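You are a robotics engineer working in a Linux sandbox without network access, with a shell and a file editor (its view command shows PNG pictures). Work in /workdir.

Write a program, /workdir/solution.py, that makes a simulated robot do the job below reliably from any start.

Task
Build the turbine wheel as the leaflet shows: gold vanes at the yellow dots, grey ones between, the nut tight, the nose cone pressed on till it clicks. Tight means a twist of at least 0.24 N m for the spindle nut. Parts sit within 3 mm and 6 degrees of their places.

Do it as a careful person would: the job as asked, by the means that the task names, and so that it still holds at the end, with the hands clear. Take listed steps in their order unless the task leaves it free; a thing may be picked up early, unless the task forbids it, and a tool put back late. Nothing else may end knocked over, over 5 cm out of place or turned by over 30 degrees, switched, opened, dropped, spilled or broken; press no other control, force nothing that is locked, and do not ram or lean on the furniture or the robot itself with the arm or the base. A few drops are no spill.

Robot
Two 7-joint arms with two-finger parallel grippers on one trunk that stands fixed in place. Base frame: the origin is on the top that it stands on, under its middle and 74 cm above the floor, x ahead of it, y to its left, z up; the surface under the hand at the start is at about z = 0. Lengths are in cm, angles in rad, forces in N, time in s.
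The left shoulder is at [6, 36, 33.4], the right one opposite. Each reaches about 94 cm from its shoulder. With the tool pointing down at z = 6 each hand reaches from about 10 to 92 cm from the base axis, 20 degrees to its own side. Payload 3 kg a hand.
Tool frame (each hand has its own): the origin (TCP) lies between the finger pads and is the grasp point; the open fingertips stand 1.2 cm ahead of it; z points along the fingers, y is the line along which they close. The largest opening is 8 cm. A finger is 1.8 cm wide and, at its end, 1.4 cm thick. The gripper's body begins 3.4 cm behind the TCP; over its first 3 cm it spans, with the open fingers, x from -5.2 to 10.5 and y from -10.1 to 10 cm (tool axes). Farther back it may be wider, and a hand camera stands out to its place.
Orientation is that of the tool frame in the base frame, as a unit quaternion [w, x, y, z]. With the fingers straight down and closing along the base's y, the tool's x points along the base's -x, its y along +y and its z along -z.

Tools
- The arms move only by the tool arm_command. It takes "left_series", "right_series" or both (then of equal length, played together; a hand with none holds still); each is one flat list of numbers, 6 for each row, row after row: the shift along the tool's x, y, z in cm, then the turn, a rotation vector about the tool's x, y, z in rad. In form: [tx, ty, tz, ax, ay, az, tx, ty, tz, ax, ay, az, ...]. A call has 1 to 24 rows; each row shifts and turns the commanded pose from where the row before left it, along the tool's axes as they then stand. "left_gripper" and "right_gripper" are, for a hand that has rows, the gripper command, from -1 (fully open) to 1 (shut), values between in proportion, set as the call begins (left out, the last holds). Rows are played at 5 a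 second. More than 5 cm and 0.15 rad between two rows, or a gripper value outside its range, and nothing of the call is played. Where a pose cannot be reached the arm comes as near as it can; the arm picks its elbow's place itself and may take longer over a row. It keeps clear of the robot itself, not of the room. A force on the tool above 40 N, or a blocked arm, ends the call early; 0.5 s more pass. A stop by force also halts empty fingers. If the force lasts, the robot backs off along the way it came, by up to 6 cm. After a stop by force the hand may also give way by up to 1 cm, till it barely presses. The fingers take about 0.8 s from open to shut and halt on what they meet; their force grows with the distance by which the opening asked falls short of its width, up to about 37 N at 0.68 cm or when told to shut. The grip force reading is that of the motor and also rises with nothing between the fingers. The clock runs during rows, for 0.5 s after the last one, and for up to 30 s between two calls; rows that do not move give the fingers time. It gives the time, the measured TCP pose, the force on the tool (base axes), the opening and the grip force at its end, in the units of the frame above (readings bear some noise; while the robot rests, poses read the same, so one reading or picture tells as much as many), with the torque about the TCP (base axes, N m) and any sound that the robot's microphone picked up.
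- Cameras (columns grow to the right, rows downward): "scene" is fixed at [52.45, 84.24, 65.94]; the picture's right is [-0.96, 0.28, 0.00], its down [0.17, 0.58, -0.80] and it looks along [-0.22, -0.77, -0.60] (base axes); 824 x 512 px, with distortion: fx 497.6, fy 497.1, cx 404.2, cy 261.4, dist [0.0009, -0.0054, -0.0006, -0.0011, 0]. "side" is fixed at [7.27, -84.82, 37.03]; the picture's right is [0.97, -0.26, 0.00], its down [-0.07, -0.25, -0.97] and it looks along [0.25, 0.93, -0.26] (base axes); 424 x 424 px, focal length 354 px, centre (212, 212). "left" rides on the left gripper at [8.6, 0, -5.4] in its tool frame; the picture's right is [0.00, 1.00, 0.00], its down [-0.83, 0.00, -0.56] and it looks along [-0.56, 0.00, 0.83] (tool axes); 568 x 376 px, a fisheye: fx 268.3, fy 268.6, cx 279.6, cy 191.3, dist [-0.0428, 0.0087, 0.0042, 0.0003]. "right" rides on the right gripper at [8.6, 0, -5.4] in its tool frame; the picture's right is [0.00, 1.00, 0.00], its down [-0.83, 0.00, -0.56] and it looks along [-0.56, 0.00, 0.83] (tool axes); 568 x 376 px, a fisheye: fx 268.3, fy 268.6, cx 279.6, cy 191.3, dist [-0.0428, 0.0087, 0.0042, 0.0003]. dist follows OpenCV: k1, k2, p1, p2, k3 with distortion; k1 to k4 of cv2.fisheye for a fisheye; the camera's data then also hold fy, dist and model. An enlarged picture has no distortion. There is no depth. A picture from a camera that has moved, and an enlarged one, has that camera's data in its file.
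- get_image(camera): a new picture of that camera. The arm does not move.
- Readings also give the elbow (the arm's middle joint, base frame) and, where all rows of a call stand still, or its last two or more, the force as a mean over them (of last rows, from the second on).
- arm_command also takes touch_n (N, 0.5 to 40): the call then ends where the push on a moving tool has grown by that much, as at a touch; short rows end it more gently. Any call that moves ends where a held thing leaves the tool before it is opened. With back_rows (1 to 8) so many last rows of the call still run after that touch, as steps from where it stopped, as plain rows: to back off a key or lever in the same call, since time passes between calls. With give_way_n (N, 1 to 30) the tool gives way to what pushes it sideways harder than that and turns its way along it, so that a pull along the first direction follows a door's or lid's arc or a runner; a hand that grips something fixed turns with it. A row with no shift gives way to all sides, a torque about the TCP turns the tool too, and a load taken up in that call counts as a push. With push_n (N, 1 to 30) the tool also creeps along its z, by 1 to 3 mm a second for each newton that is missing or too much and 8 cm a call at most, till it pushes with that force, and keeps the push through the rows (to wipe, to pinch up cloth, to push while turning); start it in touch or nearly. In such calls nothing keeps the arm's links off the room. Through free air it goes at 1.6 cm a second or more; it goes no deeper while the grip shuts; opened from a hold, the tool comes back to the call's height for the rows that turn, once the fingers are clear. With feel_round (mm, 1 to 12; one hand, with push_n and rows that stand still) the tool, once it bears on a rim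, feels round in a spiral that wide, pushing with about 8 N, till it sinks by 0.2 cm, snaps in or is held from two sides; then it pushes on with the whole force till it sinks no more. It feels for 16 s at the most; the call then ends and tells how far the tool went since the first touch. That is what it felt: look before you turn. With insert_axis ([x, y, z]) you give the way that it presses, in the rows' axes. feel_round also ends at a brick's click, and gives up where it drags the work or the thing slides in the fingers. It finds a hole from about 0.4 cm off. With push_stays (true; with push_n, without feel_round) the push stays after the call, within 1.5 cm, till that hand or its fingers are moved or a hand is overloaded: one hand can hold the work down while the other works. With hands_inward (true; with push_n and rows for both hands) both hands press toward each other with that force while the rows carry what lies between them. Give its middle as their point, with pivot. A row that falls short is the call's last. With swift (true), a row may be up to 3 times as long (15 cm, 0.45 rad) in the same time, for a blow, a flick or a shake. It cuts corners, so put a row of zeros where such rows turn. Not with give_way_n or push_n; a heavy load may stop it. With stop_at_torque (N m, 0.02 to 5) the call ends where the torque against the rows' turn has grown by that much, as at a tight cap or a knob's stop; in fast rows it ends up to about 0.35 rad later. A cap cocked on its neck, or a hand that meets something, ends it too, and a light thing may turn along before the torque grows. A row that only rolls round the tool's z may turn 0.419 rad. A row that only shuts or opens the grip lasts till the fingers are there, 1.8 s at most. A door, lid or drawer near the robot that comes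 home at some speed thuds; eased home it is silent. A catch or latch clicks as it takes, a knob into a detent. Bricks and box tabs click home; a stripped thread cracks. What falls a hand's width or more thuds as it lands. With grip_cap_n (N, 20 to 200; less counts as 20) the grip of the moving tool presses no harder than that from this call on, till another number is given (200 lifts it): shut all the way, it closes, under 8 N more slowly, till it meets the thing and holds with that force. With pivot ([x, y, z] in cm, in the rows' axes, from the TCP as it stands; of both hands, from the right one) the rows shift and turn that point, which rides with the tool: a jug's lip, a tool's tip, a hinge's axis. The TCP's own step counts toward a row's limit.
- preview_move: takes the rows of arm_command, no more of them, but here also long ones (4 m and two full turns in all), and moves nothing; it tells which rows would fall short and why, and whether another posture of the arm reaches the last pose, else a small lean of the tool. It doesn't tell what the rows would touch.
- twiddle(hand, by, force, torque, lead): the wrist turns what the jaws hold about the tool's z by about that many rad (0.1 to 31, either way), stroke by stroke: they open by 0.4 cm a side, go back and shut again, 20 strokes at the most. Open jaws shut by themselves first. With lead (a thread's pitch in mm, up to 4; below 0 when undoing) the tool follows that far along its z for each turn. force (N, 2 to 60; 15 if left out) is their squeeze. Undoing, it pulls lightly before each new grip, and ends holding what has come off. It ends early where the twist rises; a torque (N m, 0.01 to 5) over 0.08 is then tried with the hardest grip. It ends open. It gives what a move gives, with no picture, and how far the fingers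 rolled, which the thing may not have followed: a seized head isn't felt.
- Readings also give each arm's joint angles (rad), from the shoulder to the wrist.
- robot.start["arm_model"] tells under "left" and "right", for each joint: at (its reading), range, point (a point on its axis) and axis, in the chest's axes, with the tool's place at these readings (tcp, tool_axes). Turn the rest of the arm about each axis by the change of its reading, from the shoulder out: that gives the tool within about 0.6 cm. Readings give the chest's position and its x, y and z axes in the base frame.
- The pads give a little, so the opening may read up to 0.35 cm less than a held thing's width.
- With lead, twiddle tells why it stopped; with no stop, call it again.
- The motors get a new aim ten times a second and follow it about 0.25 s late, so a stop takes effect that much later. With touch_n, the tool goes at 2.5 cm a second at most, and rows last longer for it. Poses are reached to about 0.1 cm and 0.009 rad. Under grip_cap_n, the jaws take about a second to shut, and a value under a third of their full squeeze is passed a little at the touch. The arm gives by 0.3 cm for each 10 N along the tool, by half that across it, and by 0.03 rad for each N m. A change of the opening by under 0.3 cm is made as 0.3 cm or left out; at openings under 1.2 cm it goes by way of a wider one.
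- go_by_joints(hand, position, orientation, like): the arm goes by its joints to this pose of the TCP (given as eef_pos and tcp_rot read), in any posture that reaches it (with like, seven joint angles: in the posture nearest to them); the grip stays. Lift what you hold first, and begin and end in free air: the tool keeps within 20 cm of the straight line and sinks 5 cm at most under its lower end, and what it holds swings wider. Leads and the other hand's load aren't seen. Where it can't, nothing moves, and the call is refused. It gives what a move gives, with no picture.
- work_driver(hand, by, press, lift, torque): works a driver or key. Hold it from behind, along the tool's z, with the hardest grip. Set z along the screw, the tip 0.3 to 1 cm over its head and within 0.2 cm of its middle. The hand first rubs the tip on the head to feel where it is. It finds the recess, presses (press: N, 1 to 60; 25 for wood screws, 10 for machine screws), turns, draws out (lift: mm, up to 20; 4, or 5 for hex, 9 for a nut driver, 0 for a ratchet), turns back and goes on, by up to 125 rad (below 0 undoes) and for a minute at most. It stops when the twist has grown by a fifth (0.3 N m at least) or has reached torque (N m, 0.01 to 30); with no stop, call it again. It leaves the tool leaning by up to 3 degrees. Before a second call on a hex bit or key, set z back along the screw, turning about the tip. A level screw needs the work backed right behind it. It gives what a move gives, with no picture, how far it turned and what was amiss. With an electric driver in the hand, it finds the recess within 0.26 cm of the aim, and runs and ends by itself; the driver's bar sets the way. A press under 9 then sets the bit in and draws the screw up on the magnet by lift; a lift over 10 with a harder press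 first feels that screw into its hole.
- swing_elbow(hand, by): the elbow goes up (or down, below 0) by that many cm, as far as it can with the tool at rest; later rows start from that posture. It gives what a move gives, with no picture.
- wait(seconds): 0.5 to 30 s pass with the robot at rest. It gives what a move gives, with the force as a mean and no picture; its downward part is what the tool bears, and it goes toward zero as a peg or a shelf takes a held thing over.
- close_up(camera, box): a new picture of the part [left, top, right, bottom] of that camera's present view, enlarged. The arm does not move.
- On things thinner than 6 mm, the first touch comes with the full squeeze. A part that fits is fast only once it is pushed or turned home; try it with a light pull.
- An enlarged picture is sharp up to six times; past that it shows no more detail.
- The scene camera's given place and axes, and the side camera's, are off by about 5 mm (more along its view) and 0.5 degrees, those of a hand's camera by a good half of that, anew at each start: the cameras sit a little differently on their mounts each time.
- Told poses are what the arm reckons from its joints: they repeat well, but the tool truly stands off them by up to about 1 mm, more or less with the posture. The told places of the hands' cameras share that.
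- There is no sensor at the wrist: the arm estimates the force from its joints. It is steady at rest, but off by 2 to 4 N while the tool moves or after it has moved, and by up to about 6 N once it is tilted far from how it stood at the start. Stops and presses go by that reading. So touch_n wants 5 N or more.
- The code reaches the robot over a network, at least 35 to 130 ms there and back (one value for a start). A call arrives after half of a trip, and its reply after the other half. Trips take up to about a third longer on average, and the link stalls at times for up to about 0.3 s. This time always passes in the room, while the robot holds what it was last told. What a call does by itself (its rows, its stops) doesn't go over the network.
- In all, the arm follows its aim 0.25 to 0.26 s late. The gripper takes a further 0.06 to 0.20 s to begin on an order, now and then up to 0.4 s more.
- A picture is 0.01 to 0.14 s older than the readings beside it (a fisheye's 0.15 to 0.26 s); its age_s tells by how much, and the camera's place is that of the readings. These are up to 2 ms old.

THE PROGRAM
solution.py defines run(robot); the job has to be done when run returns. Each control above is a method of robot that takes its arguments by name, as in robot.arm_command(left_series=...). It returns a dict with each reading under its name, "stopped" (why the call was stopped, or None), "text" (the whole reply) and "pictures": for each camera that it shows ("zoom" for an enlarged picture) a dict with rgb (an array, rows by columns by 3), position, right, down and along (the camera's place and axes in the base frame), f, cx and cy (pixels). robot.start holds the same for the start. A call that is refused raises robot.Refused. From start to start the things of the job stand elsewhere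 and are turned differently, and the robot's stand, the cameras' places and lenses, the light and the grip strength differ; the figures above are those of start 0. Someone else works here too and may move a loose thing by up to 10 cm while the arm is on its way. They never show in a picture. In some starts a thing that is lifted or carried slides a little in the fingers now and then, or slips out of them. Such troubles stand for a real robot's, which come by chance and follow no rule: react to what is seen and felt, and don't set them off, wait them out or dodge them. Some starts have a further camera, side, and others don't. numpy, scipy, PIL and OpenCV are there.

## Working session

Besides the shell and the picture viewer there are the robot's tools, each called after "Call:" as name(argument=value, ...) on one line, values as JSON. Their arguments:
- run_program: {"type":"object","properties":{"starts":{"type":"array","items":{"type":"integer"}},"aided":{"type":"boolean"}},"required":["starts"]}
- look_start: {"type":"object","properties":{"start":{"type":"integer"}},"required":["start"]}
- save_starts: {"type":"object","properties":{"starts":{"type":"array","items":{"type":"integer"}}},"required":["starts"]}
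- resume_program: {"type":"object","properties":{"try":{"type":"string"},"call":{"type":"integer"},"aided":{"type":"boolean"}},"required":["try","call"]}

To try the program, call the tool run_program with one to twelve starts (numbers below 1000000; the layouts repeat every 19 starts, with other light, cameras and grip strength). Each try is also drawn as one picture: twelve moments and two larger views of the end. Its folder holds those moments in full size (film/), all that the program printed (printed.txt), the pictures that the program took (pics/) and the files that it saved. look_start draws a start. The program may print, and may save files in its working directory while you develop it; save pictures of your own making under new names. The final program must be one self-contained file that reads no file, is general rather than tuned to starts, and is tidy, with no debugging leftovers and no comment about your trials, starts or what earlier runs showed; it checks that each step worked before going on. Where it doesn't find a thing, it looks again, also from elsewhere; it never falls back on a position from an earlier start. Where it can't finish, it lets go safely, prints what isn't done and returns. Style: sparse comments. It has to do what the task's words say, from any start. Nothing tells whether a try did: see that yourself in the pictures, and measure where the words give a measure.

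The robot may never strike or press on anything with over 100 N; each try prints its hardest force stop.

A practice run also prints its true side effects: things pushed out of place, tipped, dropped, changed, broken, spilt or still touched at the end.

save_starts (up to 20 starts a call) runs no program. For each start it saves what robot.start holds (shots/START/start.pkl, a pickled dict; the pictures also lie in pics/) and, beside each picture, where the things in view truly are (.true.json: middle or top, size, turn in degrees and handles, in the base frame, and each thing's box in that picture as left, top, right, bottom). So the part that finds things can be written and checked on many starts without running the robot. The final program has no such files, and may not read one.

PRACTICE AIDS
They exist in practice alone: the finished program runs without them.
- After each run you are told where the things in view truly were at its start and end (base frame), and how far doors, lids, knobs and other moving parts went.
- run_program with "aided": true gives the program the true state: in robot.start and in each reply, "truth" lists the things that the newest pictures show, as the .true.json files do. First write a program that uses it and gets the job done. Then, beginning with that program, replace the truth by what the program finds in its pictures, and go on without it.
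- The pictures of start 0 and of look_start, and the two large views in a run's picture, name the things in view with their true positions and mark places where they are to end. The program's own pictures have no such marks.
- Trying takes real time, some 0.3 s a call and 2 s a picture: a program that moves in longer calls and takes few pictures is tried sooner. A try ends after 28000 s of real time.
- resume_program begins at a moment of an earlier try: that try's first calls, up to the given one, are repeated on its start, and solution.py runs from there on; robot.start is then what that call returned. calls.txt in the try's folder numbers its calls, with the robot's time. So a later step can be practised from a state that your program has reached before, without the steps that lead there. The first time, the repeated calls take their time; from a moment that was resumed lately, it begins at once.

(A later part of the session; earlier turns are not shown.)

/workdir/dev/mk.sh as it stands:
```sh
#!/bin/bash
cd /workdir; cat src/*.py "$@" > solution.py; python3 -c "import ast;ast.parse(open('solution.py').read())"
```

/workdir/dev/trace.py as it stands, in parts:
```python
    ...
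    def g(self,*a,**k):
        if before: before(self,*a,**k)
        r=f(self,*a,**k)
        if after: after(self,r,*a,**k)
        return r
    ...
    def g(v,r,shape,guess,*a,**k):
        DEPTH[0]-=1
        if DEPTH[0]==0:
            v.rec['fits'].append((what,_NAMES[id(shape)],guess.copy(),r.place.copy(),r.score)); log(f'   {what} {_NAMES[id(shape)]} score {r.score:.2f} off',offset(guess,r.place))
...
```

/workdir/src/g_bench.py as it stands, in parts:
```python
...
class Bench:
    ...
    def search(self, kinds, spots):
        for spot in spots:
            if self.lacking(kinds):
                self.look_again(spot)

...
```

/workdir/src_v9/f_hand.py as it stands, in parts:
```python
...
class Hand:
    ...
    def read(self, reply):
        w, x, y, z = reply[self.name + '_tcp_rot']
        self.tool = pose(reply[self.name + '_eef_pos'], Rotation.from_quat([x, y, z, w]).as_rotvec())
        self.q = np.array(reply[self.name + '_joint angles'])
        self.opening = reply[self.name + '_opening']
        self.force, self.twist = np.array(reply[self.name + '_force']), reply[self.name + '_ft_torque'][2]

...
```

```bash
cd /workdir; python3 - <<'E'
import glob,re,numpy as np
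rows=[]
for f in sorted(glob.glob('runs/*/trace.txt')):
    t=open(f).read()
    if '== screw_nut' not in t: continue
    s=t.split('== screw_nut')[-1].split('== inspect')[0].split('\n')
    tw=[];g=[];last=None;tws=[]
    for l in s:
        m=re.search(r' M([-\d.]+) o=([\d.]+) g=([-\d.]+)',l)
        if not m: continue
        M,o,G=map(float,m.groups())
        if 'twiddle' in l: tws.append(re.search(r"'force': (\d+), 'torque': ([\d.]{3,4})",l).expand(r'\1/\2')+('*' if 'rose to the torque' in l else '!' if 'STOP' in l else ''))
        if last and last[1]>20 and G<5 and 'gripper' in l: tw.append(round(last[0]-M,2)); g.append(last[1])
        last=(M,G)
    if tw: rows.append((np.mean(tw),f.split('/')[1],round(np.mean(g),1),tw,tws))
for r in sorted(rows): print(f'{r[0]:.2f}',*r[1:])
E
```

```text
0.09 033_start27 43.6 [0.09, -0.18, -0.07, 0.0, -0.03, 0.04, 0.23, 0.04, 0.19, 0.0, 0.01, 0.24, 0.06, 0.13, 0.13, -0.01, 0.22, -0.01, 0.26, 0.22, 0.29] ['15/0.25', '15/0.25']
0.12 056_start100 27.2 [0.07, 0.18, 0.12] ['15/0.27', '15/0.27', '40/0.27*']
0.13 042_start70 29.8 [0.11, 0.14, 0.13] ['15/0.27', '15/0.27', '40/0.27*']
0.13 046_start67 29.0 [0.02, 0.04, 0.09, 0.19, 0.25, 0.18] ['15/0.27', '15/0.27', '40/0.27', '40/0.27*']
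0.14 033_start34 40.6 [-0.05, -0.07, 0.0, 0.11, 0.19, 0.16, 0.12, 0.29, 0.3, 0.31] ['15/0.25', '15/0.25']
0.14 042_start77 24.6 [0.1, 0.17, 0.14] ['15/0.27', '15/0.27', '40/0.27*']
0.14 042_start83 29.3 [0.19, 0.19, 0.03] ['15/0.27', '15/0.27', '40/0.27*']
0.15 046_start85 29.8 [-0.04, 0.06, 0.03, 0.37, 0.23, 0.14, 0.24] ['15/0.27', '15/0.27', '40/0.27!', '40/0.27*']
0.15 033_start30 30.9 [0.04, 0.12, 0.04, 0.24, 0.05, 0.13, 0.12, 0.04, 0.22, 0.25, -0.03, 0.25, 0.08, 0.26, 0.26, 0.31] ['15/0.25', '15/0.25']
0.16 035_start32 31.7 [0.11, 0.33, -0.01, 0.08, 0.11, 0.15, 0.08, 0.44, -0.12, 0.24, 0.25, 0.22] ['15/0.27', '15/0.27', '40/0.27*', '40/0.27*', '40/0.27*', '40/0.27*']
0.16 056_start105 23.0 [0.15, 0.14, 0.18] ['15/0.27', '15/0.27', '40/0.27*']
0.16 039_start49 23.0 [0.24, 0.06, 0.19] ['15/0.27', '15/0.27', '40/0.27*']
0.17 035_start31 25.8 [0.25, 0.08, -0.05, 0.1, 0.21, 0.19, 0.16, 0.31, 0.16, 0.2, 0.23, 0.23] ['15/0.27', '15/0.27', '40/0.27*', '40/0.27*', '40/0.27*', '40/0.27*']
0.18 035_start20 24.8 [0.19, 0.16, 0.11, 0.17, 0.08, 0.16, 0.17, 0.26, 0.29] ['15/0.27', '15/0.27', '40/0.27*', '40/0.27*', '40/0.27*']
0.19 042_start73 41.8 [0.05, -0.14, 0.03, 0.06, 0.56, 0.52, 0.26] ['15/0.27', '15/0.27', '40/0.27!', '40/0.27*']
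0.20 037_start25 21.8 [0.12, 0.23, 0.24] ['15/0.27', '15/0.27', '40/0.27*']
0.20 046_start82 31.1 [0.19, 0.2, 0.22] ['15/0.27', '15/0.27', '40/0.27*']
0.21 048_start79 33.9 [0.25, 0.23, 0.16] ['15/0.27', '15/0.27', '40/0.27*']
0.22 051_start88 36.0 [0.21, 0.28, 0.16] ['15/0.27', '15/0.27', '40/0.27*']
0.22 058_start103 33.1 [0.28, 0.22, 0.16] ['15/0.27', '15/0.27', '40/0.27*']
0.22 035_start29 29.0 [0.19, 0.18, 0.21, 0.23, 0.24, 0.17, 0.2, 0.26, 0.31] ['15/0.27', '15/0.27', '40/0.27*', '40/0.27*', '40/0.27*']
0.22 058_start151 36.3 [0.16, 0.31, 0.2] ['15/0.27', '15/0.27', '40/0.27*']
0.23 042_start78 26.9 [0.17, 0.32, 0.19] ['15/0.27', '15/0.27', '40/0.27*']
0.23 050_start75 32.5 [0.22, 0.24, 0.22] ['15/0.27', '15/0.27', '40/0.27*']
0.23 039_start55 34.3 [0.17, 0.2, 0.32] ['15/0.27', '15/0.27', '40/0.27*']
0.23 035_start26 34.7 [0.21, 0.2, 0.27, 0.21, 0.24, 0.27] ['15/0.27', '15/0.27', '40/0.27*', '40/0.27*']
0.24 056_start108 31.8 [0.27, 0.28, 0.16] ['15/0.27', '15/0.27', '40/0.27*']
0.24 035_start21 31.0 [0.12, 0.19, 0.32, 0.31, 0.21, 0.31] ['15/0.27', '15/0.27', '40/0.27*', '40/0.27*']
0.25 042_start65 22.6 [0.2, 0.27, 0.29] ['15/0.27', '15/0.27', '40/0.27*']
0.25 056_start110 27.4 [0.27, 0.27, 0.22] ['15/0.27', '15/0.27', '40/0.27*']
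0.25 056_start93 24.9 [0.27, 0.22, 0.27] ['15/0.27', '15/0.27', '40/0.27*']
0.26 039_start58 39.8 [0.25, 0.28, 0.26] ['15/0.27', '15/0.27', '40/0.27*']
0.27 039_start64 30.7 [0.26, 0.27, 0.27] ['15/0.27', '15/0.27', '40/0.27*']
0.27 049_start80 32.0 [0.26, 0.33, 0.22] ['15/0.27', '15/0.27', '40/0.27*']
0.27 039_start53 28.1 [0.34, 0.29, 0.19] ['15/0.27', '15/0.27', '40/0.27*']
0.28 039_start59 27.8 [0.21, 0.28, 0.35] ['15/0.27', '15/0.27', '40/0.27*']
0.28 039_start51 24.6 [0.24, 0.28, 0.32] ['15/0.27', '15/0.27', '40/0.27*']
0.28 058_start150 22.9 [0.21, 0.32, 0.31] ['15/0.27', '15/0.27', '40/0.27*']
0.30 035_start28 34.9 [0.28, 0.31, 0.3] ['15/0.27', '15/0.27', '40/0.27*']
0.31 039_start56 33.9 [0.29, 0.27, 0.37] ['15/0.27', '15/0.27', '40/0.27*']
0.31 046_start66 35.0 [0.31, 0.32, 0.31] ['15/0.27', '15/0.27', '40/0.27*']
0.32 039_start61 33.3 [0.29, 0.34, 0.32] ['15/0.27', '15/0.27', '40/0.27*']
0.32 056_start96 34.8 [0.31, 0.24, 0.42] ['15/0.27', '15/0.27', '40/0.27*']
0.33 035_start24 27.2 [0.33, 0.37, 0.28] ['15/0.27', '15/0.27', '40/0.27*']
0.33 042_start81 34.9 [0.34, 0.31, 0.33] ['15/0.27', '15/0.27', '40/0.27*']
0.33 042_start68 39.2 [-0.03, 0.26, 0.57, 0.51] ['15/0.27', '15/0.27', '40/0.27!']
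0.33 035_start23 27.6 [0.34, 0.3, 0.36] ['15/0.27', '15/0.27', '40/0.27*']
0.34 056_start104 24.0 [0.33, 0.38, 0.31] ['15/0.27', '15/0.27', '40/0.27*']
0.36 035_start22 33.2 [0.34, 0.41, 0.32] ['15/0.27', '15/0.27', '40/0.27*']
0.39 027_start0 37.0 [0.31, 0.26, 0.59, 0.53, 0.27] ['15/0.25', '15/0.25', '15/0.25', '15/0.25*']
0.41 042_start72 39.1 [0.43, 0.42, 0.39] ['15/0.27', '15/0.27', '40/0.27*']
0.43 042_start74 42.1 [0.31, 0.57, 0.42] ['15/0.27', '15/0.27', '40/0.27*']
0.44 035_start33 40.7 [0.41, 0.42, 0.48] ['15/0.27', '15/0.27', '40/0.27*']
0.44 058_start101 42.5 [0.47, 0.4, 0.45] ['15/0.27', '15/0.27', '40/0.27*']
0.46 042_start76 42.3 [0.47, 0.57, 0.34] ['15/0.27', '15/0.27', '40/0.27*']
0.48 045_start71 43.9 [0.38, 0.38, 0.67] ['15/0.27', '15/0.27', '40/0.27*']
0.48 039_start60 44.1 [0.51, 0.47, 0.46] ['15/0.27', '15/0.27', '40/0.27*']
0.50 056_start121 36.0 [0.51, 0.54, 0.46] ['15/0.27', '15/0.27', '40/0.27*']
0.55 046_start86 41.0 [0.37, 0.66, 0.62] ['15/0.27', '15/0.27', '40/0.27*']
```

```bash
cd /workdir; ls -lt dev | head -50; grep -l -i "nut" runs/*/printed.txt | head -40; grep -l "truth" runs/*/solution.py | sed 's/runs\///; s/\/sol.*//' | tr '\n' ' '
```

```text
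total 21276
-rw-r--r-- 1 agent agent    1056 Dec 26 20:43 standyaw.py
-rw-r--r-- 1 agent agent     174 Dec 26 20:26 skew.py
-rw-r--r-- 1 agent agent    1406 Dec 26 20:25 wheelyaw.py
-rw-r--r-- 1 agent agent   84220 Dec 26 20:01 clean_v9.py
-rw-r--r-- 1 agent agent     979 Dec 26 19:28 slid.py
-rw-r--r-- 1 agent agent   83465 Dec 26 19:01 clean_v7.py
-rw-r--r-- 1 agent agent     513 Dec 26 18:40 ends.py
-rw-r--r-- 1 agent agent     916 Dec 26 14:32 drop2.py
-rw-r--r-- 1 agent agent     936 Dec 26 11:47 resume.py
-rw-r--r-- 1 agent agent    4925 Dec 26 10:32 trace.py
-rw-r--r-- 1 agent agent    2674 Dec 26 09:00 plansim.py
-rw-r--r-- 1 agent agent    1219 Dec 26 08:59 rep.py
-rw-r--r-- 1 agent agent     843 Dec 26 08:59 drop.py
-rw-r--r-- 1 agent agent    2515 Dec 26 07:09 load.py
-rw-r--r-- 1 agent agent      95 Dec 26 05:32 ed.py
-rw-r--r-- 1 agent agent    1348 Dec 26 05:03 hops4.py
-rw-r--r-- 1 agent agent    1574 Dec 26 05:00 hops3.py
-rw-r--r-- 1 agent agent    1913 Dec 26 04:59 util.py
-rw-r--r-- 1 agent agent   51726 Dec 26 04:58 layouts.pkl
-rw-r--r-- 1 agent agent 3175739 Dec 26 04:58 a.png
-rw-r--r-- 1 agent agent     917 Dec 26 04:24 hops2.py
-rw-r--r-- 1 agent agent    1371 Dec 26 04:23 hops.py
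-rwxr-xr-x 1 agent agent     120 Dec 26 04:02 mk.sh
-rw-r--r-- 1 agent agent    1471 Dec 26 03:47 t_survey.py
-rw-r--r-- 1 agent agent 2401722 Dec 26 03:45 m0.png
-rw-r--r-- 1 agent agent 2633768 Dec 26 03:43 tool.png
-rw-r--r-- 1 agent agent 2635896 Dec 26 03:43 told.png
-rw-r--r-- 1 agent agent     757 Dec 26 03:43 f5.py
-rw-r--r-- 1 agent agent 3175739 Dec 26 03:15 layouts.png
-rw-r--r-- 1 agent agent    2863 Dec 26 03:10 exp_base.py
-rw-r--r-- 1 agent agent  358440 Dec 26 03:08 nut.png
-rw-r--r-- 1 agent agent     396 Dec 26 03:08 f4.py
-rw-r--r-- 1 agent agent     724 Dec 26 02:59 t1.py
-rw-r--r-- 1 agent agent    1817 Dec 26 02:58 lay.py
-rw-r--r-- 1 agent agent    3086 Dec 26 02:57 f3.py
-rw-r--r-- 1 agent agent    2285 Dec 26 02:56 f2.py
-rw-r--r-- 1 agent agent    1377 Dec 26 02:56 f1.py
-rw-r--r-- 1 agent agent    4634 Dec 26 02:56 fitdev.py
-rw-r--r-- 1 agent agent     667 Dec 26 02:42 mont.py
-rw-r--r-- 1 agent agent    2451 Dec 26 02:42 base0.py
-rw-r--r-- 1 agent agent 3435583 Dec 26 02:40 m2.png
-rw-r--r-- 1 agent agent 3590889 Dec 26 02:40 m1.png
runs/006_start0/printed.txt
runs/014_start0/printed.txt
runs/015_start0/printed.txt
runs/016_start0/printed.txt
runs/020_start0/printed.txt
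runs/033_start26/printed.txt
runs/033_start32/printed.txt
runs/033_start33/printed.txt
runs/035_start25/printed.txt
runs/035_start31/printed.txt
runs/035_start33/printed.txt
runs/037_start28/printed.txt
runs/037_start35/printed.txt
runs/037_start36/printed.txt
runs/037_start37/printed.txt
runs/037_start38/printed.txt
runs/038_start35/printed.txt
runs/038_start36/printed.txt
runs/038_start37/printed.txt
runs/038_start38/printed.txt
runs/038_start41/printed.txt
runs/038_start42/printed.txt
runs/039_start54/printed.txt
runs/039_start56/printed.txt
runs/039_start57/printed.txt
runs/039_start61/printed.txt
runs/041_start57/printed.txt
runs/042_start71/printed.txt
runs/042_start78/printed.txt
runs/046_start67/printed.txt
runs/046_start69/printed.txt
runs/046_start75/printed.txt
runs/046_start79/printed.txt
runs/046_start80/printed.txt
runs/046_start88/printed.txt
runs/047_start79/printed.txt
runs/053_start104/printed.txt
runs/053_start108/printed.txt
runs/053_start122/printed.txt
runs/056_start105/printed.txt
002_start0 007_start0 008_start0 009_start0 010_start0 011_start0 012_start0 013_start0 014_start0 015_start0 016_start0 017_start0 018_start0 019_start0 020_start0 021_start0 034_start27 036_start31 043_start70 
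```

```bash
cd /workdir; for r in 034_start27 036_start31 043_start70 044*; do r=$(basename $(ls -d runs/${r%%_*}_* 2>/dev/null || ls -d runs/044_*)); echo "=== $r"; head -c 3500 runs/$r/printed.txt; done; tail -45 runs/043_start70/solution.py
```

```text
=== 034_start27
start [(-151.0, 11.7)] z 12.36 M 0.05
1029.2 the twist at the wrist rose to the torque asked for | 0.459, 2.7, -0.045, 0.424, -1.401] right_elbow: [12.18, -29.4, 64.79] chest position: [0.0, 0.0, 33.4] chest axes: [[1.0, 0.0, 0.0], [0.0, 1.0, 0.0], [0.0, 0.0, 1.0]] fingers rolled: 4.102 strokes: 4 stopped: the twist at the wrist rose to the torque asked for
twiddle [(-40.0, 11.6)] z 12.24 M 0.18
1041.7 the twist at the wrist rose to the torque asked for | 
twiddle [(-40.0, 11.6)] z 12.22 M 0.14
stroke 0.1 0.3 before 0.18 gripped 0.52  [(-41.0, 11.6)] z 12.34 M 0.07
stroke 0.1 0.3 before 0.17 gripped 0.14 stopped in row 3 (right hand): [(-41.0, 11.6)] z 12.31 M 0.15
stroke 0.05 0.15 before 0.2 gripped 0.42  [(-41.0, 11.6)] z 12.4 M 0.07
stroke 0.05 0.15 before 0.26 gripped 0.54  [(-41.0, 11.6)] z 12.38 M 0.16
stroke 0.1 0.6 before 0.08 gripped 0.53  [(-42.0, 11.6)] z 12.32 M 0.17
stroke 0.1 0.6 before -0.01 gripped 0.67  [(-43.0, 11.6)] z 12.39 M 0.17
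=== 036_start31
['brass sleeve', 'turbine disc', 'gold turbine vane', 'grey turbine vane', 'gold turbine vane', 'grey turbine vane', 'gold turbine vane', 'grey turbine vane', 'gold turbine vane', 'grey turbine vane', 'gold turbine vane', 'grey turbine vane', 'gold turbine vane', 'grey turbine vane', 'cover plate', 'thick washer']
15 0.05 940.9 the twist at the wrist rose to the torque asked for [37.5, 0.02, 12.2]
time: 940.9
left_eef_pos: [21.43, 82.34, 45.73]
left_tcp_rot: [0.077, -0.22, 0.964, 0.125]
left_force: [0.6, -0.7, 1.2]
left_mean force: [0.61, -0.72, 1.19]
left_ft_torque: [0.02, -0.02, -0.06]
left_opening: 7.99
left_finger_force: 0.0
left_joint angles: [-1.22, -0.401, -0.026, 2.253, -0.012, 0.995, -0.791]
left_elbow: [4.2, 31.6, 65.7]
right_eef_pos: [37.5, 0.02, 12.2]
right_tcp_rot: [0.005, -0.547, 0.837, 0.001]
right_force: [1.0, -0.1, 0.6]
right_mean force: [1.02, -0.13, 0.63]
right_ft_torque: [0.03, 0.28, 0.01]
right_opening: 5.48
right_finger_force: 0.0
right_joint angles: [0.429, 0.195, 0.401, 2.478, -0.166, 0.478, -0.185]
right_elbow: [17.0, -27.41, 62.91]
chest position: [0.01, -0.01, 33.4]
chest axes: [[1.0, 0.0, 0.0], [0.0, 1.0, 0.0], [0.0, 0.0, 1.0]]
fingers rolled: 1.134
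strokes: 3
stopped: the twist at the wrist rose to the torque asked for
    ['brass sleeve', 'turbine disc', 'gold turbine vane', 'grey turbine vane', 'gold turbine vane', 'grey turbine vane', 'gold turbine vane', 'grey turbine vane', 'gold turbine vane', 'grey turbine vane', 'gold turbine vane', 'grey turbine vane', 'gold turbine vane', 'grey turbine vane', 'cover plate', 'thick washer']
15 0.05 954.3 the twist at the wrist rose to the torque asked for [37.49, 0.02, 12.19]
    ['brass sleeve', 'turbine disc', 'gold turbine vane', 'grey turbine vane', 'gold turbine vane', 'grey turbine vane', 'gold turbine vane', 'grey turbine vane', 'gold turbine vane', 'grey turbine vane', 'gold turbine vane', 'grey turbine vane', 'gold turbine vane', 'grey turbine vane', 'cover plate', 'thick washer']
15 0.08 981.8 the twist at the wrist rose to the torque asked for [37.49, 0.05, 12.12]
    ['brass sleeve', 'turbine disc', 'gold turbine vane', 'grey turbine vane', 'gold turbine vane', 'grey turbine vane', 'gold turbine vane', 'grey turbine vane', 'gold turbine vane', 'grey turbine vane', 'gold turbine vane', 'grey turbine vane', 'gold turbine vane', 'grey turbine vane', 'cover plate', 'thick washer']
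40 0.12 994.7 the twist at the wrist rose to the torque asked for [37.48, 0.06, 12.12]
    ['brass sleeve', 'turbine disc', 'gold turbine vane', 'grey turbine vane', 'gold turbine vane', 'grey turbine vane', 'gold turbine vane', 'grey turbine vane', 'gold turbine vane', 'grey turbine vane', 'gold turbine vane', 'grey turbine vane', 'gold turbine vane', 'grey turbine vane', 'cover plate', 'thick washer']
40 0.16 1006.9 the twist at the wrist rose to the torque asked for [37.47, 0.07, 12.12]
    ['brass sleeve', 'turbine disc', 'gold turbine vane', 'grey turbine vane', 'gold turbine vane', 'grey turbine vane', 'gold turbine vane', 'grey turbine vane', 'gold turbine vane', 'grey turbine vane', 'gold turbine vane', 'grey turbine vane', 'gold turbine vane', 'grey turbine vane', 'cover plate', 'thick washer']
40 0.2 1019.6 the twist at the wrist rose to the torque asked for [37.45, 0.08, 12.12]
    ['brass sleeve', 'turbine disc', 'gold turbine vane', 'grey turbine vane', 'gold turbine vane', 'grey turbine vane', 'gold turbine vane', 'grey turbine vane', 'gold turbine vane', 'grey turbin=== 043_start70
[]
0 1200.0 [32.51, 5.01, 12.29] None []
time: 1200.0
left_eef_pos: [32.51, 5.01, 12.29]
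left_tcp_rot: [-0.004, 0.932, -0.362, -0.003]
left_force: [-0.5, -0.6, 1.0]
left_mean force: [-0.42, -0.61, 1.04]
left_ft_torque: [0.03, -0.05, -0.09]
left_opening: 5.46
left_finger_force: 0.1
left_joint angles: [0.391, 0.028, 0.466, 2.698, -0.04, 0.428, -2.986]
left_elbow: [12.21, 29.41, 64.81]
right_eef_pos: [19.18, -84.96, 36.09]
right_tcp_rot: [0.069, 0.145, 0.986, -0.036]
right_force: [1.5, -0.6, 2.1]
right_mean force: [1.55, -0.63, 2.01]
right_ft_torque: [0.15, 0.02, -0.07]
right_opening: 8.01
right_finger_force: 0.2
right_joint angles: [-0.262, -0.394, -0.991, 2.251, -0.284, 1.0, -0.805]
right_elbow: [-3.52, -40.62, 64.3]
chest position: [0.01, 0.0, 33.4]
chest axes: [[1.0, 0.0, 0.0], [0.0, 1.0, 0.0], [0.0, 0.0, 1.0]]
fingers rolled: 3.002
strokes: 3
1 1223.2 [32.5, 4.92, 12.35] the twist at the wrist rose to the torque asked for []
2 1236.5 [32.48, 4.93, 12.35] the twist at the wrist rose to the torque asked for []
3 1249.0 [32.5, 4.96, 12.35] the twist at the wrist rose to the torque asked for []
4 1261.5 [32.52, 4.98, 12.34] the twist at the wrist rose to the torque asked for []
5 1274.4 [32.51, 4.97, 12.34] the twist at the wrist rose to the torque asked for []
6 1286.9 [32.51, 4.97, 12.34] the twist at the wrist rose to the torque asked for []
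7 1299.4 [32.51, 4.97, 12.34] the twist at the wrist rose to the torque asked for []
time: 1299.4
left_eef_pos: [32.51, 4.97, 12.34]
left_tcp_rot: [-0.001, 0.922, 0.388, 0.002]
left_force: [-0.2, -1.0, 1.7]
left_mean force: [-0.23, -1.12, 1.7]
left_ft_torque: [0.1, -0.17, -0.15]
left_opening: 5.46
left_finger_force: 0.1
left_joint angles: [0.419, 0.023, 0.44, 2.704, -0.033, 0.417, -1.454]
left_elbow: [12.11, 29.48, 64.8]
right_eef_pos: [19.18, -84.96, 36.09]
right_tcp_rot: [0.069, 0.145, 0.986, -0.036]
right_force: [1.8, -0.8, 2.2]
right_mean force: [1.74, -0.65, 2.17]
right_ft_torque: [0.16, 0.07, -0.08]
right_opening: 8.01
right_finger_force: 0.1
right_joint angles: [-0.262, -0.394, -0.991, 2.251, -0.284, 1.0, -0.805]
right_elbow: [-3.52, -40.62, 64.3]
chest position: [0.01, 0.0, 33.4]
chest axes: [[1.0, 0.0, 0.0], [0.0, 1.0, 0.0], [0.0, 0.0, 1.0]]
fingers rolled: 0.017
strokes: 2
stopped: the twist at the wrist rose to the torque asked for
0.35 1328.4 [32.51, 4.91, 12.34] the twist at the wrist rose to the torque asked for None []
0.45 1349.2 [32.5, 4.97, 12.38] None None []
0.6 1370.0 [32.5, 4.98, 12.38] None None []
=== 044_start70
2 40 0.2 1134.0 12.69  2.007 2 None
2 40 0.12 1156.3 12.57  2.007 2 None
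2 40 0.085 1188.7 12.51  2.007 3 None
2 40 0.05 1209.5 12.47 the twist at the wrist rose to the torque asked fo 0.227 2 None
2 40 0.03 1224.0 12.46 the twist at the wrist rose to the torque asked fo 0.401 2 None
2 40 0.1 1247.4 12.41  2.007 3 None
2 40 0.1 1262.9 12.35  2.007 2 None
2 40 0.1 1285.8 12.25  2.007 2 None
2 40 0.1 1319.4 12.24 the twist at the wrist rose to the torque asked fo 1.85 3 None
2 40 0.1 1342.0 12.24  2.007 2 None
2 40 0.15 1364.8 12.2  2.007 3 None
2 40 0.15 1388.0 12.19 the twist at the wrist rose to the torque asked fo 0.75 3 None
2 40 0.2 1400.6 12.18 the twist at the wrist rose to the torque asked fo 0.035 2 None
2 40 0.2 1413.0 12.16 the twist at the wrist rose to the torque asked fo 0.017 2 None
2 40 0.24 1425.5 12.15 the twist at the wrist rose to the torque asked fo 0.017 2 None
2 40 0.24 1438.2 12.16 the twist at the wrist rose to the torque asked fo 0.0 2 None
2 40 0.28 1461.0 12.18 the twist at the wrist rose to the torque asked fo 0.524 3 None
2 40 0.28 1473.6 12.17 the twist at the wrist rose to the torque asked fo 0.017 2 None
2 40 0.32 1486.0 12.17 the twist at the wrist rose to the torque asked fo 0.017 2 None
2 40 0.32 1498.6 12.16 the twist at the wrist rose to the torque asked fo 0.017 2 None
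2 40 0.36 1511.9 12.16 the twist at the wrist rose to the torque asked fo 0.017 2 None
2 40 0.36 1531.7 12.15 the twist at the wrist rose to the torque asked fo 0.017 2 None
2 40 0.4 1550.1 12.3  2.007 2 None
2 40 0.4 1583.3 12.28  2.007 4 None
import numpy as np
def run(robot):
    H='left'
    def nut():
        r=robot.get_image(camera=H)
        return [(t.get('name'),t.get('centre') or t.get('middle'),t.get('yaw')) for t in r.get('truth',[]) if 'nut' in t.get('name','')]
    print(nut())
    for i in range(8):
        r=robot.twiddle(hand=H,by=3,force=40,torque=0.28,lead=1.75)
        print(i,r['time'],r[H+'_eef_pos'],r['stopped'],nut()); 
        if i in (0,7): print(r['text'][:900])
    for tq in (0.35,0.45,0.6):
        r=robot.twiddle(hand=H,by=3,force=60,torque=tq,lead=1.75)
        print(tq,r['time'],r[H+'_eef_pos'],r['stopped'],r.get('heard'),nut()); 
```

```bash
cd /workdir; diff -r src_v9 src; dev/mk.sh; awk 'length>120' solution.py | wc -l; grep -c "pickle\|truth\|open(" solution.py; cp solution.py dev/clean_v10.py; cp -r src src_v10
```

```text
diff -r src_v9/b_parts.py src/b_parts.py
2a3,6
> SCREWS = polygon(5.21, 3, PI)
> SCREW_HEADS = level(np.vstack([screw + polygon(r, 12) for screw in SCREWS for r in (0.25, 0.32, 0.39)]), 1.4)
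> 
> 
10c14
<     for screw in polygon(5.21, 3, PI):
---
>     for screw in SCREWS:
diff -r src_v9/g_bench.py src/g_bench.py
91c91,93
<                     fit = view.locate(STAND.shape, fit.place, nudges((5, PI / 3, 0.02)), FREE)
---
>                     turns = fit.place @ nudges((5, PI / 3, 0.01))
>                     on_screws = min(turns, key=lambda T: view.has('blue', apply(T, SCREW_HEADS)).sum())
>                     fit = view.fit(STAND.shape, on_screws, FREE)
diff -r src_v9/h_job.py src/h_job.py
316a317,318
>         if kind.shape is VANE:
>             self.centre_disc(hand, put.place)
325a328,335
> 
>     def centre_disc(self, hand, place):
>         """The disc has play on its hexagon: turns it back by the held vane, a hair past where the nut will drag it."""
>         axis = self.hosts[STAND].place
>         present, wanted = ((T - axis)[:3, 3] * [1, 1, 0] for T in (hand.aim @ hand.load.place, place))
>         turn = signed_angle(present, wanted, axis[:3, 2]) + 0.01
>         if abs(turn) > 0.014:
>             hand.slide(axis @ flat(0, 0, 0, turn) @ inv(axis) @ hand.aim, step=0.1, touch_n=TOUCH)
0
0
```

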